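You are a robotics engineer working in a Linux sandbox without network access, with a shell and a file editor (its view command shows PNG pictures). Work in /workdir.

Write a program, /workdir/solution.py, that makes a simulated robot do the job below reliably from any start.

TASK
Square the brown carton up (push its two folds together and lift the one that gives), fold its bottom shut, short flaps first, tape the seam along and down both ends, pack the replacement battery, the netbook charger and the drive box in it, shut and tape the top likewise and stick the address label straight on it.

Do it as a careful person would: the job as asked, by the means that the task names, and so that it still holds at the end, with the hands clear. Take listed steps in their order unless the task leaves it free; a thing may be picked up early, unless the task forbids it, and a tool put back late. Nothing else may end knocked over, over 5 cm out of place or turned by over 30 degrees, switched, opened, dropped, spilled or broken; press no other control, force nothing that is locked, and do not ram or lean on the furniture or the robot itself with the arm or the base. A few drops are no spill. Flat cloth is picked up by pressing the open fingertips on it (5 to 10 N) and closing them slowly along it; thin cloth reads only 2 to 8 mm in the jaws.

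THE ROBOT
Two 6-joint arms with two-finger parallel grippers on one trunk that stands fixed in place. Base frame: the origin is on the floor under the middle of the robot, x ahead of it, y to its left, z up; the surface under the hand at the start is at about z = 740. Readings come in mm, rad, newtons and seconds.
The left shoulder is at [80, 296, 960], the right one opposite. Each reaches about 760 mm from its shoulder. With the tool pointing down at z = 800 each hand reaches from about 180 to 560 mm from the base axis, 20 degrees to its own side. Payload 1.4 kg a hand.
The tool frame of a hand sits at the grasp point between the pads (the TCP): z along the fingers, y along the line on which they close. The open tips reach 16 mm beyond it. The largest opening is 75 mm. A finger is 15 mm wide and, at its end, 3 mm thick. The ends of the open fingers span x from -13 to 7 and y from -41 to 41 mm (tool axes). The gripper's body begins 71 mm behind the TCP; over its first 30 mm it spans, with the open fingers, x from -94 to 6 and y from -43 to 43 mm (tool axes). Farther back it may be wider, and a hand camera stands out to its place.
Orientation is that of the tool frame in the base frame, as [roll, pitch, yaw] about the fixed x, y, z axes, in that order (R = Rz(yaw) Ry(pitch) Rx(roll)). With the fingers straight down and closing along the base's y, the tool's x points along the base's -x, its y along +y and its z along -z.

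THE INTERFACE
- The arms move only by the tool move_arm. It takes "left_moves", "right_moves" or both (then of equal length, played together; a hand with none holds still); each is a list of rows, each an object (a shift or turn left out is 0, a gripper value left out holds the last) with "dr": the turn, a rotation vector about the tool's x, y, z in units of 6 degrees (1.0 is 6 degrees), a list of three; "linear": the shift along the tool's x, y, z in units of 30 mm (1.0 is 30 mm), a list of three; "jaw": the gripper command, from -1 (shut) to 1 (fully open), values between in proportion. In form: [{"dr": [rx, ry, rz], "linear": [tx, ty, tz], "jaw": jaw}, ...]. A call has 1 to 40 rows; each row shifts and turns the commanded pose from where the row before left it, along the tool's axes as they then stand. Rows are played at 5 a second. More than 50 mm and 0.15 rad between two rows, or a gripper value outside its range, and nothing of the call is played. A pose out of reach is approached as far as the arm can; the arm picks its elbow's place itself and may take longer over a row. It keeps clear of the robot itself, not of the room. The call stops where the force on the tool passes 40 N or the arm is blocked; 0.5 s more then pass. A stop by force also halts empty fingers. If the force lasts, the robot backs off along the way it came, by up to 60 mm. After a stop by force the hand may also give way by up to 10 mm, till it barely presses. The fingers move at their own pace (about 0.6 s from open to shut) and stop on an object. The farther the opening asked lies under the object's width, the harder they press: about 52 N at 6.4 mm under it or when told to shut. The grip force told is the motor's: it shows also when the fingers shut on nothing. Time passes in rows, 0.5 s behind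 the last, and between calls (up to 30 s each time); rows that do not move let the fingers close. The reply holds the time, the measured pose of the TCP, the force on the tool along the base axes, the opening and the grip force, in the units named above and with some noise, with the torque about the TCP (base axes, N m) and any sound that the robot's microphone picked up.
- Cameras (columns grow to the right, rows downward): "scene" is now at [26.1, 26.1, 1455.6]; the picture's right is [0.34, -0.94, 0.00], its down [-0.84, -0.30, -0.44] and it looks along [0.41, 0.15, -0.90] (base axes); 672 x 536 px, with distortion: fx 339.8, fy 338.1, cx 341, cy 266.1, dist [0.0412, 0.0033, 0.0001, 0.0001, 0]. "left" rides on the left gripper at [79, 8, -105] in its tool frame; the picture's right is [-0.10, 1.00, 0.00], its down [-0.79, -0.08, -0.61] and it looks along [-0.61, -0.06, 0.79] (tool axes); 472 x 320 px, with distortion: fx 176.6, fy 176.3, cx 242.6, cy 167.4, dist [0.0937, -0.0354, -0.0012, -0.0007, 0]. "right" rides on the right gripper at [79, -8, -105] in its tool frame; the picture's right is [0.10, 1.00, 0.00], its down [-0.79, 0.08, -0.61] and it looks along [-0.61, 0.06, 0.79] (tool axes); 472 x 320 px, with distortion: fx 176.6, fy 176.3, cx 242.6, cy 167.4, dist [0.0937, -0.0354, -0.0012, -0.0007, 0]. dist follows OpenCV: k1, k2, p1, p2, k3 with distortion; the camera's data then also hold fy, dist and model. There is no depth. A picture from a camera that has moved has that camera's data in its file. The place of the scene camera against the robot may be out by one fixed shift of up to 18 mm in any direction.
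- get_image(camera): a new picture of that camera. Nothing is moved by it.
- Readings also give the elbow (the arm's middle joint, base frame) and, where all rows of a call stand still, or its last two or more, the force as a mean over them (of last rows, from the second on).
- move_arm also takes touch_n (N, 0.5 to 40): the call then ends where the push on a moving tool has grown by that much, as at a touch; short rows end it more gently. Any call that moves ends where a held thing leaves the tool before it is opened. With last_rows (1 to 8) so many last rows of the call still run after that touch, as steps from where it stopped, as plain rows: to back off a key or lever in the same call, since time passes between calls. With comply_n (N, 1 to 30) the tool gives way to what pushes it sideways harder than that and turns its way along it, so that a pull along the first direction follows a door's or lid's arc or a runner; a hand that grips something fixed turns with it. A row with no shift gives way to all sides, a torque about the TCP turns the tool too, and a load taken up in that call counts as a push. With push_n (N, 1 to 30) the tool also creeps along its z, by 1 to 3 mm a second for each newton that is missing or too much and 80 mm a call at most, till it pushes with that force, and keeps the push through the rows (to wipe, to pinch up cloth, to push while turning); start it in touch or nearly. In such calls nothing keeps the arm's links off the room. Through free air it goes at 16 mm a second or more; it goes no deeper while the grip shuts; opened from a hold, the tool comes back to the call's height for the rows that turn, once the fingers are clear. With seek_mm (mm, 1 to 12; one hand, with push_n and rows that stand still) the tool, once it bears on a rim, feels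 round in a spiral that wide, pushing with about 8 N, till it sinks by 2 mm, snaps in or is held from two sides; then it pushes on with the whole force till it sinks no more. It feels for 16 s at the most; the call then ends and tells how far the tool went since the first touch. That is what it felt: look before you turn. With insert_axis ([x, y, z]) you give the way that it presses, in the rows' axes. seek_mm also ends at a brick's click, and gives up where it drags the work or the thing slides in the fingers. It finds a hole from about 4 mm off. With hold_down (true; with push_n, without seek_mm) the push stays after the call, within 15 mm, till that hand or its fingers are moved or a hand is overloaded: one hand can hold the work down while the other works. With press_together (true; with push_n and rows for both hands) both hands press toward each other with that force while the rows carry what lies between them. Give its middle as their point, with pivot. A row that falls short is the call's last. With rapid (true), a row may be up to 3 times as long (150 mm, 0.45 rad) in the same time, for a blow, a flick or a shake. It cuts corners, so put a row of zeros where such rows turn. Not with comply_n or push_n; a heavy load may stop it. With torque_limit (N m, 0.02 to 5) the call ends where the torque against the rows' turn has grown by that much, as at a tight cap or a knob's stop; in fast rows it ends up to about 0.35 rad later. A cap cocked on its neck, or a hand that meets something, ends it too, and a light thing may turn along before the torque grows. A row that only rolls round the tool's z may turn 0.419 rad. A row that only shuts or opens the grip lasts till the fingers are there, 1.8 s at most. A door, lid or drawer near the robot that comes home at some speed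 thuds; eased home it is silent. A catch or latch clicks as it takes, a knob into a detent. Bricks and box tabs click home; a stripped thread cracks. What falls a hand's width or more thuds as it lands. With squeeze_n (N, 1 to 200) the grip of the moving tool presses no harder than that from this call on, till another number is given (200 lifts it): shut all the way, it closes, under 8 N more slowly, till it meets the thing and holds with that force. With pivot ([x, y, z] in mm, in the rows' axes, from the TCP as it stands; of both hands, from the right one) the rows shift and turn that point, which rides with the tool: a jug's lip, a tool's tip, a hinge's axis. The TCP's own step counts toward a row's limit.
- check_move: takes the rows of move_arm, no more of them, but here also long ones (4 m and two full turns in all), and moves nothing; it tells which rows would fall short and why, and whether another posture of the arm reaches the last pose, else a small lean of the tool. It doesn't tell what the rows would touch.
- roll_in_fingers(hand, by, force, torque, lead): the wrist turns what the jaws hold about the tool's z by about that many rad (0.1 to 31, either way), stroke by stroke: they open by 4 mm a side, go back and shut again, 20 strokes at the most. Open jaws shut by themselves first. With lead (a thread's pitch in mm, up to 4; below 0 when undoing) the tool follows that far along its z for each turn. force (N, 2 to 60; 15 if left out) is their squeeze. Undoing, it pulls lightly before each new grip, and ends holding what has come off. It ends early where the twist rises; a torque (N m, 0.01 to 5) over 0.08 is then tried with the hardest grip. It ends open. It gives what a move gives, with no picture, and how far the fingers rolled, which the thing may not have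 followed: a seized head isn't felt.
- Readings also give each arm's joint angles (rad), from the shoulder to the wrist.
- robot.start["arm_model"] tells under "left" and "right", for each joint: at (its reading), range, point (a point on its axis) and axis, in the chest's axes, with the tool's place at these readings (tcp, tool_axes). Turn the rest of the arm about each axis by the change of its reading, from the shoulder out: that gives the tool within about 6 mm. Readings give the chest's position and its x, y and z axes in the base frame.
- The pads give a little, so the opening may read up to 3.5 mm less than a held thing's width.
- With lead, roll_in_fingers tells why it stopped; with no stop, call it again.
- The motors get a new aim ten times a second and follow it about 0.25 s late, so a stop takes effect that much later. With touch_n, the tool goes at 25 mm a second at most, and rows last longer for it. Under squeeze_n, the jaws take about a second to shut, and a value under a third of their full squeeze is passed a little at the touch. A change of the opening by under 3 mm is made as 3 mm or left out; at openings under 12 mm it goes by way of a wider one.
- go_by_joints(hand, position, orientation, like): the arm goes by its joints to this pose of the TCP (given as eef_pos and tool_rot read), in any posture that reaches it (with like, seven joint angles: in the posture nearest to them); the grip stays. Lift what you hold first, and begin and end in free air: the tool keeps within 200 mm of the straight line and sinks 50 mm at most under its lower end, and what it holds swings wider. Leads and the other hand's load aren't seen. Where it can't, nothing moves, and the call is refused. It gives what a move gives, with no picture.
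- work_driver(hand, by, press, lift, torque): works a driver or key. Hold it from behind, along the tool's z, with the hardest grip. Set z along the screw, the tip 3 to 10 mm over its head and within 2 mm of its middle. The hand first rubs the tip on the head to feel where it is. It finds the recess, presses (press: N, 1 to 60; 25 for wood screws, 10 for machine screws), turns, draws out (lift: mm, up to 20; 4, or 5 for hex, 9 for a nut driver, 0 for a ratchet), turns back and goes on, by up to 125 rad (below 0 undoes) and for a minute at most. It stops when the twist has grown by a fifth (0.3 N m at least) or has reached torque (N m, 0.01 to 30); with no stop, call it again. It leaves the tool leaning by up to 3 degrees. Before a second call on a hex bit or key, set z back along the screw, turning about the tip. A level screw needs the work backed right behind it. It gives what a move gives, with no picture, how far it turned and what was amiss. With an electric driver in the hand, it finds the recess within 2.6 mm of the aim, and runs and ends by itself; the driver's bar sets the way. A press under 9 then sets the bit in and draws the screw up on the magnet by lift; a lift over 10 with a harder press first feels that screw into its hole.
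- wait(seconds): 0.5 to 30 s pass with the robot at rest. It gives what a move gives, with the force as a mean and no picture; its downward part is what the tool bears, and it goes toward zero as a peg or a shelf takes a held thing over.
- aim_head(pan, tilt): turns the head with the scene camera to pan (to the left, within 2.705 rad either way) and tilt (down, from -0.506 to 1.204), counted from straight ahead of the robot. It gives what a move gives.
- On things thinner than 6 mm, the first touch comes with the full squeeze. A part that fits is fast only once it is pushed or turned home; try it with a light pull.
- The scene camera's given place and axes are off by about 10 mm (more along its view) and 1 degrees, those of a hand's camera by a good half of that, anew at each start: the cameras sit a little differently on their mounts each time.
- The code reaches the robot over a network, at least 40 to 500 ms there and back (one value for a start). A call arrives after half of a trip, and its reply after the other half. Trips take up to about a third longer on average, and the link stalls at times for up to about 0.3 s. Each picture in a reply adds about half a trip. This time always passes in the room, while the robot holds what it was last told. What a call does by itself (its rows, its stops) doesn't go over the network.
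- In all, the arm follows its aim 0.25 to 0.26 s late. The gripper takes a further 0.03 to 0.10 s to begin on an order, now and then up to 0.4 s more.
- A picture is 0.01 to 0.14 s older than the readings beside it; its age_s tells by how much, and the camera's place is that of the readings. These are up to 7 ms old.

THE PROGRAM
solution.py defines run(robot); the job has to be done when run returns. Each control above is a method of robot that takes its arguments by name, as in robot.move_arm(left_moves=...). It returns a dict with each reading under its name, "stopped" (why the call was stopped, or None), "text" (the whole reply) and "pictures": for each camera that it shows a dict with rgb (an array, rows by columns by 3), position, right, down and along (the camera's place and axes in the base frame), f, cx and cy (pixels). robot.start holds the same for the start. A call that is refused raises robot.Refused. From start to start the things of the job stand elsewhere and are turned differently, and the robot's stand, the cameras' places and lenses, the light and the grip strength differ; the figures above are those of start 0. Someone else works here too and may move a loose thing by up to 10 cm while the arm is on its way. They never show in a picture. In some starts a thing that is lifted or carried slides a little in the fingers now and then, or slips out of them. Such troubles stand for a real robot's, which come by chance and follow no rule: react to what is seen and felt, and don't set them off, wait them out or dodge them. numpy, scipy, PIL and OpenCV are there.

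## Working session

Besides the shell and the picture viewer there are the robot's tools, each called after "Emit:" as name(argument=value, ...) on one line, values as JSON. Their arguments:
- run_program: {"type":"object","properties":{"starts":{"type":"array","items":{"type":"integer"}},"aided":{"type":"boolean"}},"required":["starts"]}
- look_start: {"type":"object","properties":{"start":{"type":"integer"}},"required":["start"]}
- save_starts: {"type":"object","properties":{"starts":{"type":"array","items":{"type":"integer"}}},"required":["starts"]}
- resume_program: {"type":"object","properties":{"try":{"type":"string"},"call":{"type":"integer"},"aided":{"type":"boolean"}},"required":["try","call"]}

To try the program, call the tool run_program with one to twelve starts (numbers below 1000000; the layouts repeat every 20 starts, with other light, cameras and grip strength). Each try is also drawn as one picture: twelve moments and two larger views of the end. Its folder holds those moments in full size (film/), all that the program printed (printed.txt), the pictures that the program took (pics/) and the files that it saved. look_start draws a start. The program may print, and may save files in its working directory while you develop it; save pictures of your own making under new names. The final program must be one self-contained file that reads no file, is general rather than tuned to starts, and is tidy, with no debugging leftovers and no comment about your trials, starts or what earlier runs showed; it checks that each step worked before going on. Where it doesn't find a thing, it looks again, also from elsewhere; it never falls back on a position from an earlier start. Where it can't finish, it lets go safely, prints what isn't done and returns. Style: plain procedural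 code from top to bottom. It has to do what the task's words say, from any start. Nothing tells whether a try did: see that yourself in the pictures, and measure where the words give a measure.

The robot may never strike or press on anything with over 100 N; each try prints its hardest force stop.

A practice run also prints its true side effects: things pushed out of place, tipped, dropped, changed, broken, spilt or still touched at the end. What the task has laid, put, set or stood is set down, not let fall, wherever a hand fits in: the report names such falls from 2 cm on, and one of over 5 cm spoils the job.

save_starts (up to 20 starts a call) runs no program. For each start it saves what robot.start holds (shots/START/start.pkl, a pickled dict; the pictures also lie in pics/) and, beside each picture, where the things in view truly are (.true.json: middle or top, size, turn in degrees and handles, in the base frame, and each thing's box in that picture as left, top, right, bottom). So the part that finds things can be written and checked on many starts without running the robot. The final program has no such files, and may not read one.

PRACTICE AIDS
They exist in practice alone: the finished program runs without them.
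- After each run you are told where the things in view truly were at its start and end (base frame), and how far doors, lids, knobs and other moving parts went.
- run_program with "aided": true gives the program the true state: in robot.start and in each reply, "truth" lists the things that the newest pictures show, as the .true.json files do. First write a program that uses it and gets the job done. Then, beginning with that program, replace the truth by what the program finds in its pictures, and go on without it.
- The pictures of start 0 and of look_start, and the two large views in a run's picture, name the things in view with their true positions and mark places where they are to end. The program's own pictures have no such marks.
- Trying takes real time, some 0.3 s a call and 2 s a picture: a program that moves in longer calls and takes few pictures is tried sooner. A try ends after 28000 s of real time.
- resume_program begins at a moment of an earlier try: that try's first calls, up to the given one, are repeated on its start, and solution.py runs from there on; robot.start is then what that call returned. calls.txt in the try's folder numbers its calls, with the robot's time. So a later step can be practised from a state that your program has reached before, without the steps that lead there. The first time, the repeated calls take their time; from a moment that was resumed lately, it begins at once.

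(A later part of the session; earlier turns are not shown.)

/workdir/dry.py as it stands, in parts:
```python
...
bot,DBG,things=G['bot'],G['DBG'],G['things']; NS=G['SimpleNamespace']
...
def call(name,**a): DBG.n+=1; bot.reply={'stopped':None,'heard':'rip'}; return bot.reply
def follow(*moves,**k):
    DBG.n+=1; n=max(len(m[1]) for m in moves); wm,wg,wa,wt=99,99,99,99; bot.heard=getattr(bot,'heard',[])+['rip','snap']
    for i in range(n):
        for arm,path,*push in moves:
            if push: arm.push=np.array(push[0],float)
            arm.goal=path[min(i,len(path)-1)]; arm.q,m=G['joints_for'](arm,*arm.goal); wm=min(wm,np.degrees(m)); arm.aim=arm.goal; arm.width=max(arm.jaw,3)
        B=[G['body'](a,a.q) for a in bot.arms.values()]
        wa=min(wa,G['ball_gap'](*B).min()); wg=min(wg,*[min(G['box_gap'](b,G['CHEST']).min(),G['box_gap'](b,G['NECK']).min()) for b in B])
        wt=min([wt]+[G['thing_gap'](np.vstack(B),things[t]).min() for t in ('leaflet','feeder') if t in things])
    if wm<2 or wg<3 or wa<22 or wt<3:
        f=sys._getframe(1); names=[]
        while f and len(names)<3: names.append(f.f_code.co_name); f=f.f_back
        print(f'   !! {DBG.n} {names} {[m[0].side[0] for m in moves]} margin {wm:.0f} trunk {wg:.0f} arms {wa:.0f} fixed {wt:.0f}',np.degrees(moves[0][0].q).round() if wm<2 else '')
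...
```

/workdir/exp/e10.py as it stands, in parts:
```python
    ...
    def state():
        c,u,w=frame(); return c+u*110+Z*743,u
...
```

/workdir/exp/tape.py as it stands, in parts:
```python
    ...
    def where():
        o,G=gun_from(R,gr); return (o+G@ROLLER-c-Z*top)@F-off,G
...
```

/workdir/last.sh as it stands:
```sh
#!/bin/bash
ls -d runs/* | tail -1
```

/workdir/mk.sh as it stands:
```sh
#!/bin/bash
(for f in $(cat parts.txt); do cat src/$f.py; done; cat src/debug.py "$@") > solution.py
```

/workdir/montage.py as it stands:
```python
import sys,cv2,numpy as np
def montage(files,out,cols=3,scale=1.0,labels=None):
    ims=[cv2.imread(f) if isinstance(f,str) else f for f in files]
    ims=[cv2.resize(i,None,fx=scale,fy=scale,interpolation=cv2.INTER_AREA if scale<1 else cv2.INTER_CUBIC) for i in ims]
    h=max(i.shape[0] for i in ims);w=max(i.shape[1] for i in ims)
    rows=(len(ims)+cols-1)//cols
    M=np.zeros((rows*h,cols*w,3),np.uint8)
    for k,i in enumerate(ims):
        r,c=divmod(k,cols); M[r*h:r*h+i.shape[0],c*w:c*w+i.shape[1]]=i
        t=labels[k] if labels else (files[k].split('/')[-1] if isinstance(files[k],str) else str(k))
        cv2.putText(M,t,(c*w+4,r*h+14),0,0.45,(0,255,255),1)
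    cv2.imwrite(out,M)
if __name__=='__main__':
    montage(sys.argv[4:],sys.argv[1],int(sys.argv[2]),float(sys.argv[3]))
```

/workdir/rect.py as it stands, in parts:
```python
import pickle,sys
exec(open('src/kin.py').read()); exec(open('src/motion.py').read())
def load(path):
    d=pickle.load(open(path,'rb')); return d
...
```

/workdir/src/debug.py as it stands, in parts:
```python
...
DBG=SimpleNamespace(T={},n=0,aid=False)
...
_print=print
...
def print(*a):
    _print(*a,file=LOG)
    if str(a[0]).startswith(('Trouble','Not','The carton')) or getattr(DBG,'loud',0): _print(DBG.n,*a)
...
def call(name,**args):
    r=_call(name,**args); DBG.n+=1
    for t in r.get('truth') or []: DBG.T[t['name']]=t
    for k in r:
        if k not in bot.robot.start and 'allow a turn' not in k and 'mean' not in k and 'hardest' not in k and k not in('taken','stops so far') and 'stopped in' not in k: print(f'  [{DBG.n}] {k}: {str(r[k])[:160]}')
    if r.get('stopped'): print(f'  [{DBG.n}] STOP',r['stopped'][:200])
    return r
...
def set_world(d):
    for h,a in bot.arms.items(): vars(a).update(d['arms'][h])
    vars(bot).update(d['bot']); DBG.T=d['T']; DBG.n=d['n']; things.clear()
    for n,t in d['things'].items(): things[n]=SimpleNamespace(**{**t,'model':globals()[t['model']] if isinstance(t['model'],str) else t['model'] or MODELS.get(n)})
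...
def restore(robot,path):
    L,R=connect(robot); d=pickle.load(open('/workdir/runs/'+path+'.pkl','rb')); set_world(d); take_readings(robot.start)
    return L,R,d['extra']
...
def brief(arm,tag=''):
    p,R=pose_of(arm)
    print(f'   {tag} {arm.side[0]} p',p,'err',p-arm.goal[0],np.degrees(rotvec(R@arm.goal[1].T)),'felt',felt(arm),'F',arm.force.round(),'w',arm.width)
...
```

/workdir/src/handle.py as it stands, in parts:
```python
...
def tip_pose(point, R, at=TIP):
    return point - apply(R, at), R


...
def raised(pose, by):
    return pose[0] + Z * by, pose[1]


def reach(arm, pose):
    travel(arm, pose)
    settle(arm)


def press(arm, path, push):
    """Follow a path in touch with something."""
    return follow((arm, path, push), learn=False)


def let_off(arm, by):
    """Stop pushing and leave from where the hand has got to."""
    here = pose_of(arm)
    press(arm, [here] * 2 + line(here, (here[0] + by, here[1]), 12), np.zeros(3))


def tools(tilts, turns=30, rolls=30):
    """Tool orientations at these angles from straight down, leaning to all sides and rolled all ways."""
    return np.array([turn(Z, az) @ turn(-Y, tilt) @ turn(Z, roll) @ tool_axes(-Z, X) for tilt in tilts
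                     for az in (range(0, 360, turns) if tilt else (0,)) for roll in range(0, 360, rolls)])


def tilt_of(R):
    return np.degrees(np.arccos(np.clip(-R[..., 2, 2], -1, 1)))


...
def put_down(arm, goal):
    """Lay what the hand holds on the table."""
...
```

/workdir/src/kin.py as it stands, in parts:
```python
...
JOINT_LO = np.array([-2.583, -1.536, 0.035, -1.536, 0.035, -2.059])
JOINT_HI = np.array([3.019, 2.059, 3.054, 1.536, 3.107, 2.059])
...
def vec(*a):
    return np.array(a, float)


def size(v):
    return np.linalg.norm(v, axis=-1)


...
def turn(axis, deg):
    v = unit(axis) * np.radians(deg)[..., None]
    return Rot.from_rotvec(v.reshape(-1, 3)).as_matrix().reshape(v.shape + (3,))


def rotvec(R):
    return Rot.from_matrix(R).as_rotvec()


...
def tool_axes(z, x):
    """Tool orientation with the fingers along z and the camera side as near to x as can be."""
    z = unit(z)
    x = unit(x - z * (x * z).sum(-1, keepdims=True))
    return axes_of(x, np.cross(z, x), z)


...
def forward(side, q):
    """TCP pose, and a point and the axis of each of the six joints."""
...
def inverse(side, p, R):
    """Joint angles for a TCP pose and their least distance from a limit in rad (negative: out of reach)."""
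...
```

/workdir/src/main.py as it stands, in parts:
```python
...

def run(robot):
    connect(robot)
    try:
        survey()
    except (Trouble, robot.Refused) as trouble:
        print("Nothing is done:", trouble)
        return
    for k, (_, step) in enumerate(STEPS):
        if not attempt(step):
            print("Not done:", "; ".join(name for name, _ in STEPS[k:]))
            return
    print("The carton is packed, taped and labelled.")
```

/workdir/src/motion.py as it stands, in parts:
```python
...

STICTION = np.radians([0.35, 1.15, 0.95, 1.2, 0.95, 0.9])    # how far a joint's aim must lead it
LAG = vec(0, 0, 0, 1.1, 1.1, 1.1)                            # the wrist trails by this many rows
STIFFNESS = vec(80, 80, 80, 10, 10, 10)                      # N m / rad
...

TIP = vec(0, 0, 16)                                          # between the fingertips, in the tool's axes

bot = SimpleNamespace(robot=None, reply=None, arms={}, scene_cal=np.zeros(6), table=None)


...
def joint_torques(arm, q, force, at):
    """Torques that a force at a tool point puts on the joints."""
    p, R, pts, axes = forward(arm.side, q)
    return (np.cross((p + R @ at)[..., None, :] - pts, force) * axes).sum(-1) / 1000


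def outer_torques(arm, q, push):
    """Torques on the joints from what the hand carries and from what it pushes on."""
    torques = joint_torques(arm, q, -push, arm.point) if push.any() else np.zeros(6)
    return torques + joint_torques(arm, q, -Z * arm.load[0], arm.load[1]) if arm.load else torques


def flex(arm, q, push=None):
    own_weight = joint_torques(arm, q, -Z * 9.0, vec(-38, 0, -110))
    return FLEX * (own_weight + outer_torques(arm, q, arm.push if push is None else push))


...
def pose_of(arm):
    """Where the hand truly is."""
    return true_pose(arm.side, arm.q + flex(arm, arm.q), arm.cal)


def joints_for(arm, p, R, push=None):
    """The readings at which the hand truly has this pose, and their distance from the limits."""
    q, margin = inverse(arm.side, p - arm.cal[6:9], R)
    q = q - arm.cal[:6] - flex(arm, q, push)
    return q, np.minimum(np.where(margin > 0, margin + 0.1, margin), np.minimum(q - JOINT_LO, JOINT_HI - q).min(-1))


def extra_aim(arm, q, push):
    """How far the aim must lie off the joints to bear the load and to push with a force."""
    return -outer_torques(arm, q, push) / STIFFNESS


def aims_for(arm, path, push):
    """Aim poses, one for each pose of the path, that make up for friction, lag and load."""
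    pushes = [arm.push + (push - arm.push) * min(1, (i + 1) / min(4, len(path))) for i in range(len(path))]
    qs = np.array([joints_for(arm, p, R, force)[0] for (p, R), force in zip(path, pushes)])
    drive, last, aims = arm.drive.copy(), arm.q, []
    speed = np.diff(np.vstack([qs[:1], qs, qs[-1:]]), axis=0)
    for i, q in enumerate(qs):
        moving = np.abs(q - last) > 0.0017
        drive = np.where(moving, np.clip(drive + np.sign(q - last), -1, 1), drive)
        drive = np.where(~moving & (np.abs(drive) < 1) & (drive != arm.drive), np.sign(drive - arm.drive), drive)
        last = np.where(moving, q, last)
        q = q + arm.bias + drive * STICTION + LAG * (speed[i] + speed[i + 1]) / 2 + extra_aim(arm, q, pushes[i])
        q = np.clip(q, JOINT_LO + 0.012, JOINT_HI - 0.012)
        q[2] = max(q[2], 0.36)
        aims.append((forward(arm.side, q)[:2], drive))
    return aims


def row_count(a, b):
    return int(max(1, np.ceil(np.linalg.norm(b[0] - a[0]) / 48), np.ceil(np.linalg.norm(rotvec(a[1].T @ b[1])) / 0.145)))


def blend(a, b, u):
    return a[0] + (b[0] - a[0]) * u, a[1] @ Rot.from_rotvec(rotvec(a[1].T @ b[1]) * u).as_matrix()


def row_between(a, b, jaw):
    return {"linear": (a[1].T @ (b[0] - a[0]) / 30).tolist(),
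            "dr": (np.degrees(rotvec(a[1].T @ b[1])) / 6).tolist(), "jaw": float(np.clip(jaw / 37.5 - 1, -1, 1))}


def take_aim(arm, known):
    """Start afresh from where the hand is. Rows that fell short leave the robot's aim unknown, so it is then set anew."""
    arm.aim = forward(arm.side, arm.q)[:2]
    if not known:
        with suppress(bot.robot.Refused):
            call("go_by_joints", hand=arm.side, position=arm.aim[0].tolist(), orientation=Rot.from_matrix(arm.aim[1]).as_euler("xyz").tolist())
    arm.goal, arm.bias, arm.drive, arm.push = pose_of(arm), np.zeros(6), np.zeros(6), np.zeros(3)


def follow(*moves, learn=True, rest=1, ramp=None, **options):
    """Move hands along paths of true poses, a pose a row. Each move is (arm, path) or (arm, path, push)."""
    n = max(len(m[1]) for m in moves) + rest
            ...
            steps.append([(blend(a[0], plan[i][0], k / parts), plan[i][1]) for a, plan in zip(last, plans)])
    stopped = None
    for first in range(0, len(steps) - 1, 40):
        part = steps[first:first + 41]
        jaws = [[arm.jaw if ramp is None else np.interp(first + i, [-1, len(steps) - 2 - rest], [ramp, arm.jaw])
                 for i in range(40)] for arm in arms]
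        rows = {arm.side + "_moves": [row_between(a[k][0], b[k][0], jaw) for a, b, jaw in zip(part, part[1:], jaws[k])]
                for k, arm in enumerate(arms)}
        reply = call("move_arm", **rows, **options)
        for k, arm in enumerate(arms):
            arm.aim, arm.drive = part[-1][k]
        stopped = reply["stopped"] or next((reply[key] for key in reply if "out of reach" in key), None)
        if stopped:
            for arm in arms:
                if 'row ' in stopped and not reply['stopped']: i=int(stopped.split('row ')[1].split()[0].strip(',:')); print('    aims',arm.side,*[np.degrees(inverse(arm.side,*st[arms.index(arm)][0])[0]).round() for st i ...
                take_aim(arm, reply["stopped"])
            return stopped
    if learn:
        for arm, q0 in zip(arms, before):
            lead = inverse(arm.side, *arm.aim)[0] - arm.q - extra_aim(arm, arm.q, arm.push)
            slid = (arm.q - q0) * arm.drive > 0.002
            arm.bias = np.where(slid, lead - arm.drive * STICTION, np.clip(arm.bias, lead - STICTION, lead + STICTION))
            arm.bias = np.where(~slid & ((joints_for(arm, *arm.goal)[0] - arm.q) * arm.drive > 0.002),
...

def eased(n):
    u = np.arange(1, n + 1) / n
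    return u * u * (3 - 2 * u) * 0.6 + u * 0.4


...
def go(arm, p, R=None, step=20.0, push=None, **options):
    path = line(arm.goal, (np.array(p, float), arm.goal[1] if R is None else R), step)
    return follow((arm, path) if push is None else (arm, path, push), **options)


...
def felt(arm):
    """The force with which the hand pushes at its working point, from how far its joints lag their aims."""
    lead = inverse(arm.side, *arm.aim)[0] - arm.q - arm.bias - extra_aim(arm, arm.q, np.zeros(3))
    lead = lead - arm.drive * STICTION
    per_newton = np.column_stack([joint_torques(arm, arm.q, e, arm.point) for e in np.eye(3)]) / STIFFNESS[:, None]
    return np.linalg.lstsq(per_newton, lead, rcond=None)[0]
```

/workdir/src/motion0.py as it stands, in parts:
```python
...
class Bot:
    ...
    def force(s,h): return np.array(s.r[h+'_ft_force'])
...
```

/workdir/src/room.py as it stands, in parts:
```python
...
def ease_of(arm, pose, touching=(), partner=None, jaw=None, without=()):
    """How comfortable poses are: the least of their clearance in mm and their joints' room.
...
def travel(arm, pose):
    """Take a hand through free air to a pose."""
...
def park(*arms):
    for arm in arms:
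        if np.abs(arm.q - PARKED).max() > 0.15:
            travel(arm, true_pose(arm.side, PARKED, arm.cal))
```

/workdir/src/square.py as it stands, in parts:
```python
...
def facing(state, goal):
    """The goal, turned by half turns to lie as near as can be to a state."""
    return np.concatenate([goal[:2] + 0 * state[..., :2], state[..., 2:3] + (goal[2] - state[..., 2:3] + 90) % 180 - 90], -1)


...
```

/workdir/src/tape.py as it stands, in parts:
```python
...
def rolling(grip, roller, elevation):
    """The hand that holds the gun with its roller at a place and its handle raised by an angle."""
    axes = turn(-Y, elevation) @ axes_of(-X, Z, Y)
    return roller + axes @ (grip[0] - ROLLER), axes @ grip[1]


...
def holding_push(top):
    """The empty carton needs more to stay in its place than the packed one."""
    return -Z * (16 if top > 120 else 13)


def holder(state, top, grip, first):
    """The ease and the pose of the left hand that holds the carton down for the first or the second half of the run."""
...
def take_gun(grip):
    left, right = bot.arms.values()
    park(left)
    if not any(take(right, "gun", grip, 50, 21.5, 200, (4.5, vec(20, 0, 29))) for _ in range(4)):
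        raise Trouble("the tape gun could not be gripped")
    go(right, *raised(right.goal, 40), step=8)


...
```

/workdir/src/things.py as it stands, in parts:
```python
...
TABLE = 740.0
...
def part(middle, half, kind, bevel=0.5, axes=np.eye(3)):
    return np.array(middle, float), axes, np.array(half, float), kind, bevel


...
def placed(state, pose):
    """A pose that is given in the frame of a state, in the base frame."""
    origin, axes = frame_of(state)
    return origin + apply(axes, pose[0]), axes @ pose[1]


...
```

```bash
cd /workdir && python - <<'E'
s=open('src/motion.py').read()
i=s.index('def take_aim'); j=s.index('def follow')
s=s[:i]+'''def take_aim(arm, known):
    """Start afresh from where the hand is. Where the robot's aim is unknown, or the hand sags under a load, it is set anew."""
    arm.bias, arm.drive, arm.push = np.zeros(6), np.zeros(6), np.zeros(3)
    arm.aim = forward(arm.side, arm.q + extra_aim(arm, arm.q, arm.push))[:2]
    if arm.load or not known:
        with suppress(bot.robot.Refused):
            call("go_by_joints", hand=arm.side, position=arm.aim[0].tolist(), orientation=Rot.from_matrix(arm.aim[1]).as_euler("xyz").tolist())
    arm.goal = pose_of(arm)


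'''+s[j:]
s=s.replace('''            for arm in arms:
                if 'row ' in''','''            for arm in bot.arms.values() if reply["stopped"] else arms:
                if 'row ' in''')
s=s.replace('''        reply = call("move_arm", **rows, **options)
''','''        reply = call("move_arm", **rows, **options); leadlog(arms,part[-1],reply)
''')
open('src/motion.py','w').write(s)
open('src/debug.py','a').write('''LEADS=open('leads.txt','a',buffering=1)
def leadlog(arms,aims,reply):
    for arm,(aim,_) in zip(arms,aims):
        p,R=forward(arm.side,arm.q)[:2]; dr=np.degrees(size(rotvec(R.T@aim[1]))); dp=aim[0]-p
        if dr>8 or size(dp)>45 or reply['stopped']: _print(DBG.n,arm.side[0],'dr %.1f dp %.0f'%(dr,size(dp)),dp.round(),np.degrees(inverse(arm.side,*aim)[0]-arm.q),'F',arm.force.round(),'STOP' if reply['stopped'] else '',file=LEADS)
''')
open('exp/g1.py','w').write('''def run(robot):
    L,R,_=restore(robot,'076_start20/ck_6'); DBG.aid=True
    carton=things['carton']; carton.state[2]=facing(bot.work,carton.state)[2]; state=carton.state[:3]; top=164
    for tilt,x,y in ((0,330,250),(30,330,250),(55,330,250),(30,520,200)):
        Q=turn(Z,90)@turn(Y,tilt)@tool_axes(-Z,X); L.jaw=0; pose=tip_pose(vec(x,y,TABLE+3),Q)
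        if ease_of(L,pose,('table',))<0: print('skip',tilt,x,y); continue
        reach(L,raised(pose,40)); go(L,*pose,step=6,learn=False)
        for f in range(8,33,3):
            if press(L,[pose]*3,-Z*f): break
        print(tilt,x,y,f); let_off(L,Z*50)
    park(L)
    take_gun(bot.grip)
    travel(R,placed(state,rolling(bot.grip,vec(-170,0,top+25),75)))
    for e in (60,64,68,72,76,80,84):
        for z in (0,10,20,30,40,20):
            go(R,*placed(state,rolling(bot.grip,vec(-170,0,top+z),e)),step=7)
        brief(R)
    put_down(R,R.held.state)
''')
E
./mk.sh exp/g1.py; python dry.py 2>&1 | tail -12
```

```text
30 330 250 32
skip 55 330 250
30 520 200 32
take gun right 21.5
   !! 452 ['go', 'run', '<module>'] ['r'] margin -2 trunk 92 arms 99 fixed 56 [ 23.  55.  14.  42.  49. -24.]
   !! 453 ['go', 'run', '<module>'] ['r'] margin -0 trunk 92 arms 99 fixed 50 [ 23.  47.  35.  29.  49. -24.]
   !! 455 ['go', 'run', '<module>'] ['r'] margin -0 trunk 88 arms 99 fixed 35 [ 21.  58.  14.  40.  46. -22.]
   !! 456 ['go', 'run', '<module>'] ['r'] margin -3 trunk 88 arms 99 fixed 41 [ 21.  57.  14.  41.  46. -22.]
   !! 457 ['go', 'run', '<module>'] ['r'] margin -6 trunk 90 arms 99 fixed 48 [ 21.  56.  14.  42.  46. -22.]
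   !! 458 ['go', 'run', '<module>'] ['r'] margin -9 trunk 91 arms 99 fixed 54 [ 21.  56.  14.  43.  46. -22.]
   !! 459 ['go', 'run', '<module>'] ['r'] margin -8 trunk 89 arms 99 fixed 46 [ 21.  57.  14.  41.  46. -22.]
dry end, calls 464 cpu 1
```

```bash
cd /workdir && python - <<'E'
s=open('exp/g1.py').read()
s=s.replace("((0,330,250),(30,330,250),(55,330,250),(30,520,200))","((0,330,250,),(-30,330,250),(-55,330,250),(-30,520,200))").replace("(60,64,68,72,76,80,84)","(72,76,80,84)").replace("vec(-170,0,top+z)","vec(-150,0,top+z-20)").replace("turn(Z,90)@turn(Y,tilt)@tool_axes(-Z,X)","turn(Z,-40)@turn(Y,tilt)@tool_axes(-Z,-X)")
open('exp/g1.py','w').write(s)
E
./mk.sh exp/g1.py; python dry.py 2>&1 | tail -12
```

```text
skip 0 330 250
-30 330 250 32
skip -55 330 250
-30 520 200 32
take gun right 21.5
dry end, calls 446 cpu 0
```

```bash
cd /workdir && python - <<'E'
s=open('exp/g1.py').read()
s=s.replace("((0,330,250,),(-30,330,250),(-55,330,250),(-30,520,200))","((0,300,-120),(30,300,-120),(55,330,230),(30,540,200))").replace("Q=turn(Z,-40)@turn(Y,tilt)@tool_axes(-Z,-X);","Q=tools((tilt,)); Q=Q[ease_of(L,tip_pose(vec(x,y,TABLE+3),Q),('table',),jaw=0).argmax()];")
open('exp/g1.py','w').write(s)
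E
./mk.sh exp/g1.py; python dry.py 2>&1 | tail -12
```

```text
0 300 -120 32
30 300 -120 32
55 330 230 32
30 540 200 32
take gun right 21.5
dry end, calls 470 cpu 1
```

Emit:
resume_program(try="076_start20", call=387, aided=true)

```text
start 20: the program ran to its end; ended at 1015 s after 111 calls; force stops 0; side effects: none; picture: runs/077_start20/film.png
truly, at the start (base frame, mm): brown carton middle [264.0, 34.0, 742.0], turned -82.0 degrees; replacement battery middle [210.0, 329.0, 749.0], turned 90.0 degrees; brown carton inside top [225.0, 28.0, 813.0], turned -82.0 degrees; netbook charger middle [510.0, 138.0, 754.0], turned -58.0 degrees; drive box middle [352.0, 397.0, 751.0], turned 164.0 degrees; address label middle [607.0, -85.0, 815.0], turned -101.0 degrees; brown carton back wall middle [284.0, -105.0, 751.0], turned to 178.0 degrees (shut 90.0, open 0.0); brown carton back bottom flap middle [203.0, -116.0, 751.0], turned to 0.0 degrees (shut 90.0, open 0.0); brown carton back top flap middle [364.0, -93.0, 751.0], turned to 0.0 degrees (shut 90.0, open 0.0); brown carton left wall middle [259.0, 74.0, 748.0], turned to 2.0 degrees (shut 90.0, open 0.0); brown carton front bottom flap middle [184.0, 22.0, 742.0], turned to 0.0 degrees (shut 90.0, open 0.0); brown carton front top flap middle [345.0, 45.0, 742.0], turned to 0.0 degrees (shut 90.0, open 0.0); brown carton left bottom flap middle [182.0, 63.0, 748.0], turned to 0.0 degrees (shut 90.0, open 0.0); brown carton left top flap middle [335.0, 84.0, 748.0], turned to 0.0 degrees (shut 90.0, open 0.0); red tape gun middle [401.0, -272.0, 769.0], turned 11.0 degrees; label feeder middle [633.0, -90.0, 777.0], turned -101.0 degrees
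truly, at the end (base frame, mm): brown carton middle [418.0, 15.0, 856.0], turned -19.0 degrees; replacement battery middle [210.0, 329.0, 749.0], turned 90.0 degrees; brown carton inside top [441.0, 83.0, 896.0], turned -19.0 degrees; netbook charger middle [530.0, 300.0, 754.0], turned -57.0 degrees; drive box middle [352.0, 397.0, 751.0], turned 164.0 degrees; address label middle [607.0, -85.0, 815.0], turned -101.0 degrees; red tape gun middle [402.0, -260.0, 769.0], turned 60.0 degrees; folded blue t-shirt middle [313.0, -630.0, 771.0], turned -89.0 degrees; folded grey t-shirt middle [305.0, -638.0, 750.0], turned -91.0 degrees; brown carton front top flap middle [419.0, 16.0, 775.0], turned to 1.0 degrees (shut 90.0, open 0.0); label feeder middle [633.0, -90.0, 777.0], turned -101.0 degrees; brown carton front bottom flap middle [427.0, 42.0, 924.0], turned to 52.3 degrees (shut 90.0, open 0.0); flux pot middle [660.0, -580.0, 753.0], turned -80.0 degrees; yellow tray middle [510.0, -680.0, 751.0], turned -90.0 degrees; brown carton right top flap middle [550.0, 46.0, 779.0], turned to 0.0 degrees (shut 90.0, open 0.0); brown carton right bottom flap middle [517.0, 59.0, 898.0], turned to 89.9 degrees (shut 90.0, open 0.0)
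truly, parts that move: brown carton back wall turns from 90 (shut) to 0 (open) degrees: 178 at the start, 45 to 178 on the way, 92.8 at the end; brown carton back bottom flap turns from 90 (shut) to 0 (open) degrees: 0 at the start, -10.8 to 90.3 on the way, 52 at the end; brown carton back top flap turns from 90 (shut) to 0 (open) degrees: 0 at the start, -0.1 to 2.3 on the way, 0.9 at the end; brown carton left wall turns from 90 (shut) to 0 (open) degrees: 2 at the start, 2 to 135 on the way, 87.2 at the end; brown carton front bottom flap turns from 90 (shut) to 0 (open) degrees: 0 at the start, -2.2 to 90.3 on the way, 52.3 at the end; brown carton front top flap turns from 90 (shut) to 0 (open) degrees: 0 at the start, -1 to 5.3 on the way, 1 at the end; brown carton left bottom flap turns from 90 (shut) to 0 (open) degrees: 0 at the start, 0 to 149.2 on the way, 89.4 at the end; brown carton left top flap turns from 90 (shut) to 0 (open) degrees: 0 at the start, 0 to 2.1 on the way, 1.2 at the end
```

```bash
cd /workdir && d=$(./last.sh); cat $d/leads.txt | cut -c1-120; grep -v "^   fit" $d/log.txt | cut -c1-150
```

```text
393 l dr 5.9 dp 50 [-15.  19. -43.] [-0.2  4.4  1.9 -1.  -2.6 -1.1] F [-2.  1. 12.] 
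394 l dr 7.6 dp 62 [-20.  25. -53.] [-0.3  5.4  2.4 -0.9 -3.4 -0.9] F [ 0.  0. 16.] 
395 l dr 9.1 dp 74 [-25.  32. -62.] [-0.3  6.3  2.9 -1.  -4.1 -0.9] F [-1.  1. 18.] 
396 l dr 10.7 dp 86 [-30.  38. -71.] [-0.3  7.2  3.4 -1.  -4.8 -1. ] F [ 0. -0. 21.] 
397 l dr 12.2 dp 97 [-34.  44. -79.] [-0.4  8.2  3.8 -1.  -5.5 -0.9] F [-2.  1. 24.] 
398 l dr 12.0 dp 99 [-35.  40. -83.] [-0.4  8.7  3.5 -2.  -6.2 -0.9] F [-2.  3. 25.] 
399 l dr 13.3 dp 101 [-40.  46. -80.] [-0.4  8.   4.6 -1.1 -6.9 -0.9] F [ 2. -4. 25.] 
400 l dr 15.6 dp 127 [ -47.   55. -105.] [-0.4 11.   5.  -2.6 -8.  -0.9] F [-1. -0.  4.] STOP
408 l dr 8.1 dp 42 [ -5.  31. -28.] [-0.3  2.6  0.2  4.7  3.6 -1.4] F [-5.  4.  9.] 
409 l dr 11.5 dp 68 [-15.  50. -44.] [-0.4  3.5  2.6  4.8  4.5 -1.6] F [ 0. -2. 14.] 
410 l dr 14.3 dp 85 [-21.  62. -53.] [-0.4  4.5  3.2  6.   5.3 -1.7] F [ 0. -1. 18.] 
411 l dr 16.8 dp 98 [-24.  73. -60.] [-0.5  5.4  3.4  7.1  6.3 -1.9] F [-1. -1. 21.] 
412 l dr 17.8 dp 102 [-23.  76. -64.] [-0.4  6.2  2.8  7.6  7.1 -2.1] F [-4.  3. 21.] 
413 l dr 22.0 dp 128 [-36.  98. -75.] [-0.5  7.1  4.9  8.9  8.  -2.2] F [ 0. -4. 26.] 
414 l dr 24.3 dp 140 [-41. 109. -77.] [-0.5  7.6  5.4 10.1  8.9 -2.4] F [-0. -3. 26.] 
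415 l dr 25.7 dp 143 [-41. 114. -75.] [-0.5  7.   5.6 11.6  9.8 -2.6] F [-0. -4. 24.] 
416 l dr 30.9 dp 173 [-52. 135. -95.] [-0.5 10.4  5.5 13.6 10.7 -3.1] F [2. 1. 5.] STOP
423 l dr 10.5 dp 46 [ 20.   6. -41.] [ 0.8  3.  -1.3 -9.1  2.5 -3.4] F [-5. -2. 13.] 
424 l dr 13.6 dp 60 [ 27.  13. -52.] [  0.4   3.3  -1.  -12.3   3.9  -4. ] F [-4. -2. 15.] 
425 l dr 17.3 dp 64 [ 31.  15. -54.] [  0.8   1.7   0.8 -15.3   5.3  -4.6] F [ 6.  1. 12.] 
426 l dr 18.4 dp 82 [ 27.  19. -75.] [  0.8   4.4   0.8 -18.2   6.7  -5.2] F [ 4.  1. 23.] 
427 l dr 21.5 dp 94 [ 34.  23. -85.] [  0.9   4.9   0.9 -21.2   8.2  -5.8] F [ 6.  0. 24.] 
428 l dr 26.2 dp 103 [ 53.  29. -83.] [  0.9   3.5   0.6 -23.7   9.7  -6.3] F [ 4. -0. 22.] 
429 l dr 29.3 dp 124 [  62.   34. -102.] [  0.9   5.9  -0.8 -27.1  11.1  -7. ] F [-3. -2. 30.] 
430 l dr 32.1 dp 127 [  68.   38. -100.] [  0.9   4.6   0.6 -29.4  12.5  -7.5] F [ 6.  0. 28.] 
431 l dr 36.8 dp 154 [  78.   46. -125.] [  1.    7.1  -0.3 -34.6  14.6  -8.5] F [4. 1. 3.] STOP
439 l dr 8.7 dp 58 [-26.  21. -47.] [-0.5  5.5  0.2  1.   5.3  0.4] F [-4. -1. 12.] 
440 l dr 10.3 dp 69 [-32.  22. -57.] [-0.1  6.4  0.7  0.9  6.4  0.2] F [-2. -0. 16.] 
441 l dr 11.9 dp 82 [-39.  29. -67.] [-0.6  7.4  1.2  0.7  7.4 -0. ] F [ 0. -1. 19.] 
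442 l dr 13.5 dp 94 [-46.  33. -75.] [-0.6  8.3  1.7  0.6  8.4 -0.3] F [-0. -2. 22.] 
443 l dr 14.9 dp 105 [-53.  36. -84.] [-0.6  9.2  2.2  0.4  9.3 -0.5] F [-1. -2. 25.] 
444 l dr 15.8 dp 116 [-58.  40. -92.] [-0.6 10.1  2.6  0.2 10.4 -2.4] F [-3. -2. 28.] 
445 l dr 17.1 dp 123 [-63.  44. -96.] [-0.6 10.6  2.9  0.2 11.4 -2.6] F [-3. -2. 29.] 
446 l dr 15.3 dp 95 [-28.   5. -90.] [ 2.8  8.4  1.6  1.4 10.6 -0.6] F [-2. -1. -3.] 
447 l dr 16.8 dp 69 [ 35. -45.  39.] [18.  -5.6 -3.8  3.4 22.6  4.6] F [3. 6. 4.] 
448 l dr 18.0 dp 85 [ 55. -53.  37.] [27.7 -0.7 -5.4  1.8 30.8  4. ] F [0. 2. 2.] 
460 r dr 9.8 dp 41 [-6.  4. 40.] [ 0.4 -0.1 -2.7 -4.7 -1.3 -2.9] F [ -9.  -5. -12.] 
461 r dr 8.3 dp 35 [ 5.  9. 33.] [ 0.4  0.1 -1.5 -6.1 -1.1 -0.9] F [3. 1. 1.] 
462 r dr 12.4 dp 71 [ 0.  4. 71.] [ 0.5 -4.3 -0.4 -6.5  0.6 -1.9] F [10.  5. -2.] 
463 r dr 15.5 dp 89 [-1.  7. 89.] [ 0.4 -3.8 -3.  -7.1 -1.4 -2.3] F [-0. -1. -2.] STOP
465 r dr 11.5 dp 54 [11.  7. 53.] [-0.2 -0.1 -3.3 -6.7 -1.4 -2.2] F [-10.  -4.  -8.] 
466 r dr 8.6 dp 41 [ 4.  9. 40.] [ 0.3 -0.  -3.2 -3.7 -1.4 -2.2] F [-10.  -4.  -9.] 
467 r dr 8.3 dp 39 [ 7.  4. 38.] [-0.2 -0.1 -2.7 -4.1 -1.2 -2. ] F [-11.  -4. -10.] 
468 r dr 10.1 dp 58 [-0.  2. 58.] [ 0.4 -3.2 -0.1 -6.5  0.5 -0.4] F [ 7.  2. -1.] 
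469 r dr 9.8 dp 51 [11.  5. 50.] [-0.3 -0.4 -3.1 -6.  -1.4 -0.4] F [-9. -4. -7.] 
472 r dr 8.0 dp 39 [12.  0. 37.] [-0.3  0.  -3.  -3.8  0.4 -1.8] F [-12.  -4. -10.] 
474 r dr 11.7 dp 64 [ 3. -3. 63.] [-0.2 -3.9  0.  -6.7  0.3 -1.8] F [10.  5. -1.] 
475 r dr 9.1 dp 45 [11.  5. 44.] [-0.3  0.1 -3.  -6.  -1.5 -0.1] F [-9. -3. -8.] 
480 r dr 11.4 dp 63 [ 1. -2. 63.] [-0.4 -3.7 -0.4 -6.2 -1.5 -1.5] F [ 9.  5. -0.] 
481 r dr 8.7 dp 42 [ 9.  4. 41.] [-0.4 -0.1 -2.8 -5.7 -1.7 -0.1] F [-12.  -3.  -9.] 
486 r dr 10.9 dp 65 [ 1. -5. 64.] [-0.5 -4.5  0.3 -5.6 -0.1 -1.4] F [12.  6.  0.] 
  [400] STOP stopped in row 4 (left hand): the arm was blocked (hand on something outside); the commanded pose is now the measured one
0 300 -120 29
  [416] STOP stopped in row 4 (left hand): the arm was blocked (hand on something outside); the commanded pose is now the measured one
30 300 -120 32
  [431] STOP stopped in row 4 (left hand): the arm was blocked (hand on something outside); the commanded pose is now the measured one
55 330 230 32
30 540 200 32
take gun right 21.8
  [463] STOP stopped in row 4 (right hand): the arm was blocked; the commanded pose is now the measured one
    r p [ 572.3   42.4 1081.1] err [ 1.8  2.8 -3.1] [-0.   0.3 -0. ] felt [0. 0. 0.] F [ 7.  2. -1.] w 21.8
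    r p [ 586.4   35.6 1075.5] err [  4.1   0.4 -10. ] [-0.6  0.7 -0.1] felt [ 0.   0.2 -0. ] F [10.  5. -1.] w 21.8
    r p [ 598.7   31.6 1074.7] err [  4.5   0.9 -11.2] [-0.5  0.9  0.1] felt [ 0.1 -0.  -0. ] F [ 9.  5. -0.] w 21.8
    r p [ 611.9   26.7 1066.8] err [  5.8   0.4 -18.6] [-0.7  1.1 -0.2] felt [0. 0. 0.] F [12.  6.  0.] w 21.8
   in hand gun ('right',) [0.8] [-0.9  0.2  1.8 -0.   2.9  0.2]
#498  gun true [402.0, -260.0, 769.0] 60.0 0 mine [ 401.7 -263.5   59.8]
```

```bash
cd /workdir && cat > t29.py <<'E'
exec(open('off.py').read())
np.set_printoptions(precision=2)
D=[]; seen=set()
for run in sorted(glob.glob('runs/04[5-9]*')+glob.glob('runs/0[5-7]*')):
    for f in sorted(glob.glob(f'{run}/*.pkl')):
        if '076_start20' in f and f[-14:-10]>'v413' or '076_start24' in f and '/v' in f and f.split('/')[-1]>'v424' or '076_start25' in f and '/v' in f and f.split('/')[-1]>'v369' or '077' in f: continue
        d=pickle.load(open(f,'rb'))
        for s,a in d.get('arms',{}).items():
            if 'aim' not in a or 'push' not in a or 'point' not in a: continue
            A=SimpleNamespace(**a); key=tuple(a['aim'][0].round(2))
            if key in seen or A.push.any(): continue
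            seen.add(key); lead=inverse(s,*A.aim)[0]-A.q-extra_aim(A,A.q,A.push)
            p,Rm,pts,axes=forward(s,A.q)
            def tq(at): return (np.cross(at-pts,-Z)*axes).sum(-1)/1000
            D.append(np.r_[np.degrees(lead),A.drive,tq(pts[2]),tq(pts[3]),tq(p+Rm@vec(-38,0,-110)),outer_torques(A,A.q,np.zeros(3))])
D=np.array(D); print(D.shape,(D[:,30:36].any(1)).sum()); np.save('tmp/fric.npy',D)
for j in range(6):
    M=D[(D[:,6+j]!=0)&(np.abs(D[:,:6]).max(1)<4)]; y=M[:,j]; dr=M[:,6+j]; el,wr,ha,ld=M[:,12+j]*(j<2),M[:,18+j]*(j<3),M[:,24+j],M[:,30+j]
    for name,tau in (('const',0*y),('own',np.abs(10*el+8*wr+9*ha)),('all',np.abs(10*el+8*wr+9*ha+ld)),('all2',np.abs(20*el+15*wr+9*ha+ld))):
        A=np.c_[dr,dr*tau,np.ones(len(y)),ld]; w=np.ones(len(y))
        for _ in range(20): c=np.linalg.lstsq(A*w[:,None],y*w,rcond=None)[0]; e=y-A@c; w=1/np.sqrt(1+(e/.15)**2)
        print(j,name,c,'mad %.3f'%np.median(np.abs(e)),'loaded %.3f'%np.median(np.abs(e[ld!=0])) if ld.any() else '','tau',np.percentile(tau,[10,50,95]))
E
python t29.py
```

```text
(613, 36) 84
0 const [ 0.32  0.   -0.05  0.  ] mad 0.129  tau [-0.  0.  0.]
0 own [ 0.32  0.   -0.05  0.  ] mad 0.129  tau [0. 0. 0.]
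0 all [ 0.32  0.   -0.05  0.  ] mad 0.129  tau [0. 0. 0.]
0 all2 [ 0.32  0.   -0.05  0.  ] mad 0.129  tau [0. 0. 0.]
1 const [ 1.29  0.   -0.22  0.21] mad 0.340 loaded 0.514 tau [ 0.  0. -0.]
1 own [ 0.31  0.15 -0.32  0.15] mad 0.257 loaded 0.301 tau [ 4.26  6.87 10.39]
1 all [ 0.31  0.15 -0.32  0.01] mad 0.256 loaded 0.295 tau [ 4.26  6.92 10.86]
1 all2 [ 0.43  0.09 -0.32  0.07] mad 0.263 loaded 0.310 tau [ 5.7  10.18 16.16]
2 const [ 0.9  -0.   -0.07  0.21] mad 0.318 loaded 0.307 tau [ 0.  0. -0.]
2 own [ 0.37  0.13 -0.04 -0.02] mad 0.314 loaded 0.380 tau [3.45 4.34 4.87]
2 all [ 0.55  0.09 -0.06  0.17] mad 0.310 loaded 0.311 tau [3.53 4.35 5.01]
2 all2 [ 0.47  0.08 -0.06  0.17] mad 0.309 loaded 0.314 tau [4.98 5.9  6.75]
3 const [ 1.03  0.   -0.    1.64] mad 0.290 loaded 0.228 tau [-0.  0.  0.]
3 own [0.98 0.12 0.01 1.62] mad 0.289 loaded 0.211 tau [0.05 0.34 0.8 ]
3 all [0.99 0.08 0.   1.61] mad 0.288 loaded 0.207 tau [0.05 0.35 0.86]
3 all2 [0.99 0.08 0.   1.61] mad 0.288 loaded 0.207 tau [0.05 0.35 0.86]
4 const [ 0.81 -0.   -0.02  1.45] mad 0.212 loaded 0.200 tau [-0.  0. -0.]
4 own [ 0.77  0.31 -0.02  1.56] mad 0.212 loaded 0.199 tau [0.   0.12 0.34]
4 all [ 0.77  0.27 -0.02  1.48] mad 0.211 loaded 0.191 tau [0.   0.13 0.4 ]
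4 all2 [ 0.77  0.27 -0.02  1.48] mad 0.211 loaded 0.191 tau [0.   0.13 0.4 ]
5 const [ 0.58 -0.   -0.03  2.21] mad 0.197 loaded 0.183 tau [-0.  0.  0.]
5 own [ 0.56  1.71 -0.03  2.26] mad 0.189 loaded 0.177 tau [0.   0.   0.04]
5 all [ 0.59 -0.31 -0.03  1.99] mad 0.200 loaded 0.171 tau [0.   0.   0.05]
5 all2 [ 0.59 -0.31 -0.03  1.99] mad 0.200 loaded 0.171 tau [0.   0.   0.05]
```

```bash
cd /workdir && python - <<'E'
s=open('src/motion.py').read()
s=s.replace('''STICTION = np.radians([0.35, 1.15, 0.95, 1.2, 0.95, 0.9])    # how far a joint's aim must lead it
''','''STICTION = np.radians([0.35, 0.3, 0.38, 1.1, 0.88, 0.85])    # how far a joint's aim must lead it
GEAR_DRAG = np.radians([0, 0.15, 0.13, 0.3, 0.3, 0])         # and how much farther for each N m that it bears
''')
i=s.index('def aims_for'); j=s.index('def row_count')
s=s[:i]+'''def stiction(arm, q, push):
    p, R, pts, axes = forward(arm.side, q)
    weights = ((10, pts[2], 2), (8, pts[3], 3), (9, p + R @ HAND_MIDDLE, 6))
    own = sum((np.cross(at - pts, -Z * newtons) * axes).sum(-1) / 1000 * (np.arange(6) < joints) for newtons, at, joints in weights)
    return STICTION + GEAR_DRAG * np.abs(own + outer_torques(arm, q, push))


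def pose_at(arm, q):
    q = np.clip(q, JOINT_LO + 0.012, JOINT_HI - 0.012)
    q[2] = max(q[2], 0.36)
    return forward(arm.side, q)[:2]


def aims_for(arm, path, push):
    """For each pose of a path: the aim that makes up for load, friction and lag, the way each joint is driven, and an aim that just bears the load."""
    pushes = [arm.push + (push - arm.push) * min(1, (i + 1) / min(4, len(path))) for i in range(len(path))]
    qs = np.array([joints_for(arm, p, R, force)[0] for (p, R), force in zip(path, pushes)])
    drive, last, aims = arm.drive.copy(), arm.q, []
    speed = np.diff(np.vstack([qs[:1], qs, qs[-1:]]), axis=0)
    for i, q in enumerate(qs):
        moving = np.abs(q - last) > 0.0017
        drive = np.where(moving, np.clip(drive + np.sign(q - last), -1, 1), drive)
        drive = np.where(~moving & (np.abs(drive) < 1) & (drive != arm.drive), np.sign(drive - arm.drive), drive)
        last = np.where(moving, q, last)
        bearing = q + arm.bias + extra_aim(arm, q, pushes[i])
        aims.append((pose_at(arm, bearing + drive * stiction(arm, q, pushes[i]) + LAG * (speed[i] + speed[i + 1]) / 2), drive, pose_at(arm, bearing)))
    return aims


'''+s[j:]
s=s.replace('''    own_weight = joint_torques(arm, q, -Z * 9.0, vec(-38, 0, -110))''','''    own_weight = joint_torques(arm, q, -Z * 9.0, HAND_MIDDLE)''')
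s=s.replace('''in the tool's axes

bot =''','''in the tool's axes
HAND_MIDDLE = vec(-38, 0, -110)

bot =''')
i=s.index('def follow'); j=s.index('def eased')
s=s[:i]+'''def add_rows(rows, arms, aims, jaws):
    parts = max(row_count(arm.aim, aim) for arm, aim in zip(arms, aims))
    for arm, aim, jaw in zip(arms, aims, jaws):
        poses = [blend(arm.aim, aim, k / parts) for k in range(parts + 1)]
        rows.setdefault(arm.side + "_moves", []).extend(row_between(a, b, jaw) for a, b in zip(poses, poses[1:]))
        arm.aim = aim


def learn_bias(arm, q_before, aim, drive):
    """Keep what a move has shown of how far the aim must lie off the joints."""
    lead, band = inverse(arm.side, *aim)[0] - arm.q - extra_aim(arm, arm.q, arm.push), stiction(arm, arm.q, arm.push)
    driven = ((arm.q - q_before) * drive > 0.002) | ((joints_for(arm, *arm.goal)[0] - arm.q) * drive > 0.002)
    arm.bias = np.where(driven, lead - drive * band, np.clip(arm.bias, lead - band, lead + band))


def follow(*moves, learn=True, rest=1, ramp=None, slack=False, **options):
    """Move hands along paths of true poses, a pose a row. Each move is (arm, path) or (arm, path, push). Tells why they stopped, if they did.

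    The jaws go from the width ramp to their own. The robot takes an arm that ends far from its aim for blocked,
    so with slack, or under a load, a call ends with an aim that leaves the joints to their friction."""
    n = max(len(m[1]) for m in moves) + rest
    arms = [m[0] for m in moves]
    before, plans, rows = [arm.q for arm in arms], [], {}
    slack = slack or any(arm.load for arm in arms)
    for arm, path, *push in moves:
        push = np.array(push[0], float) if push else arm.push
        plans.append(aims_for(arm, list(path) + [path[-1]] * (n - len(path)), push))
        arm.goal, arm.push = path[-1], push
    for i, steps in enumerate(zip(*plans)):
        jaws = [arm.jaw if ramp is None else np.interp(i, [-1, n - 1 - rest], [ramp, arm.jaw]) for arm in arms]
        add_rows(rows, arms, [step[0] for step in steps], jaws)
        if i < n - 1 and len(rows[arms[0].side + "_moves"]) < 31:
            continue
        if slack:
            for k in (0, 0, 2):
                add_rows(rows, arms, [step[k] for step in steps], jaws)
        reply, rows = call("move_arm", **rows, **options), {}; leadlog(arms,reply)
        stopped = reply["stopped"] or next((reply[key] for key in reply if "out of reach" in key), None)
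        if stopped:
            for arm in bot.arms.values() if reply["stopped"] else arms:
                take_aim(arm, reply["stopped"])
            return stopped
    for arm, q, (aim, drive, _) in zip(arms, before, steps):
        arm.drive = drive * (not slack)
        if learn:
            learn_bias(arm, q, aim, drive)
    return None


'''+s[j:]
s=s.replace("    lead = lead - arm.drive * STICTION\n","    lead = lead - arm.drive * stiction(arm, arm.q, arm.push)\n")
open('src/motion.py','w').write(s)
s=open('src/debug.py').read()
s=s.replace("def leadlog(arms,aims,reply):\n    for arm,(aim,_) in zip(arms,aims):\n","def leadlog(arms,reply):\n    for arm in arms:\n        aim=arm.aim\n")
s=s.replace("if dr>8 or size(dp)>45 or","if size(dp)>60 or")
open('src/debug.py','w').write(s)
E
cat > t28.py <<'E'
exec(open('off.py').read())
np.set_printoptions(precision=1)
for run in ('076_start20','076_start24','076_start25'):
    set_world(pickle.load(open(f'runs/{run}/ck_6.pkl','rb'))); c=things['carton']; c.state[2]=facing(bot.work,c.state)[2]
    for top in (164,97):
      for first in (True,False):
        e,pose=holder(c.state[:3],top,bot.grip,first); P=placed(c.state,pose); q=joints_for(L,*P)[0]; lead=extra_aim(L,q,holding_push(top)); a=forward('left',q+lead)[:2]; b=forward('left',q)[:2]
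        print(run,top,first,'ease %.0f'%e,P[0].round(),'tilt %.0f'%tilt_of(P[1]),'lead',np.degrees(lead),'dp %.0f'%size(a[0]-b[0]),(a[0]-b[0]).round(),'dr %.0f'%np.degrees(size(rotvec(a[1].T@b[1]))))
E
python t28.py
```

```text
076_start20 164 True ease 16 [379. 111. 917.] tilt 35 lead [-0.   4.1  4.  10.7 -1.  -0.1] dp 92 [-62.  37. -56.] dr 19
076_start20 164 False ease 11 [549. 116. 914.] tilt 50 lead [-0.   5.6  3.3  3.5 10.7 -2.2] dp 91 [-26.  30. -82.] dr 15
076_start20 97 True ease 16 [379. 111. 850.] tilt 35 lead [-0.   3.3  3.   8.7 -0.8 -0.1] dp 77 [-54.  32. -44.] dr 15
076_start20 97 False ease 15 [549. 116. 847.] tilt 50 lead [-0.   4.5  2.4  1.6 10.4 -2.6] dp 78 [-21.  23. -71.] dr 13
076_start24 164 True ease 15 [370. -17. 917.] tilt 35 lead [-0.   4.8  3.8  8.6 -2.   0.3] dp 88 [-48.  43. -60.] dr 17
076_start24 164 False ease 17 [539. -38. 912.] tilt 62 lead [-0.   6.4  4.   8.7  9.6  0.1] dp 120 [ -39.   42. -106.] dr 21
076_start24 97 True ease 15 [370. -17. 850.] tilt 35 lead [-0.   3.9  2.9  7.  -1.6  0.2] dp 75 [-42.  39. -47.] dr 14
076_start24 97 False ease 15 [517. -28. 847.] tilt 50 lead [-0.   5.   2.7  3.2  8.2 -1.7] dp 82 [-22.  32. -73.] dr 13
076_start25 164 True ease 17 [389.  72. 917.] tilt 35 lead [-0.   4.4  3.9  9.2 -0.7 -0.1] dp 86 [-55.  37. -54.] dr 17
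076_start25 164 False ease 15 [560.  65. 912.] tilt 62 lead [-0.   5.9  3.6  6.1 11.2 -0.3] dp 105 [-35.  33. -94.] dr 19
076_start25 97 True ease 17 [389.  72. 850.] tilt 35 lead [-0.   3.6  2.9  7.5 -0.6 -0. ] dp 73 [-49.  33. -43.] dr 14
076_start25 97 False ease 16 [537.  74. 847.] tilt 50 lead [-0.   4.5  2.4  0.5 10.7 -2.5] dp 78 [-16.  25. -72.] dr 12
```

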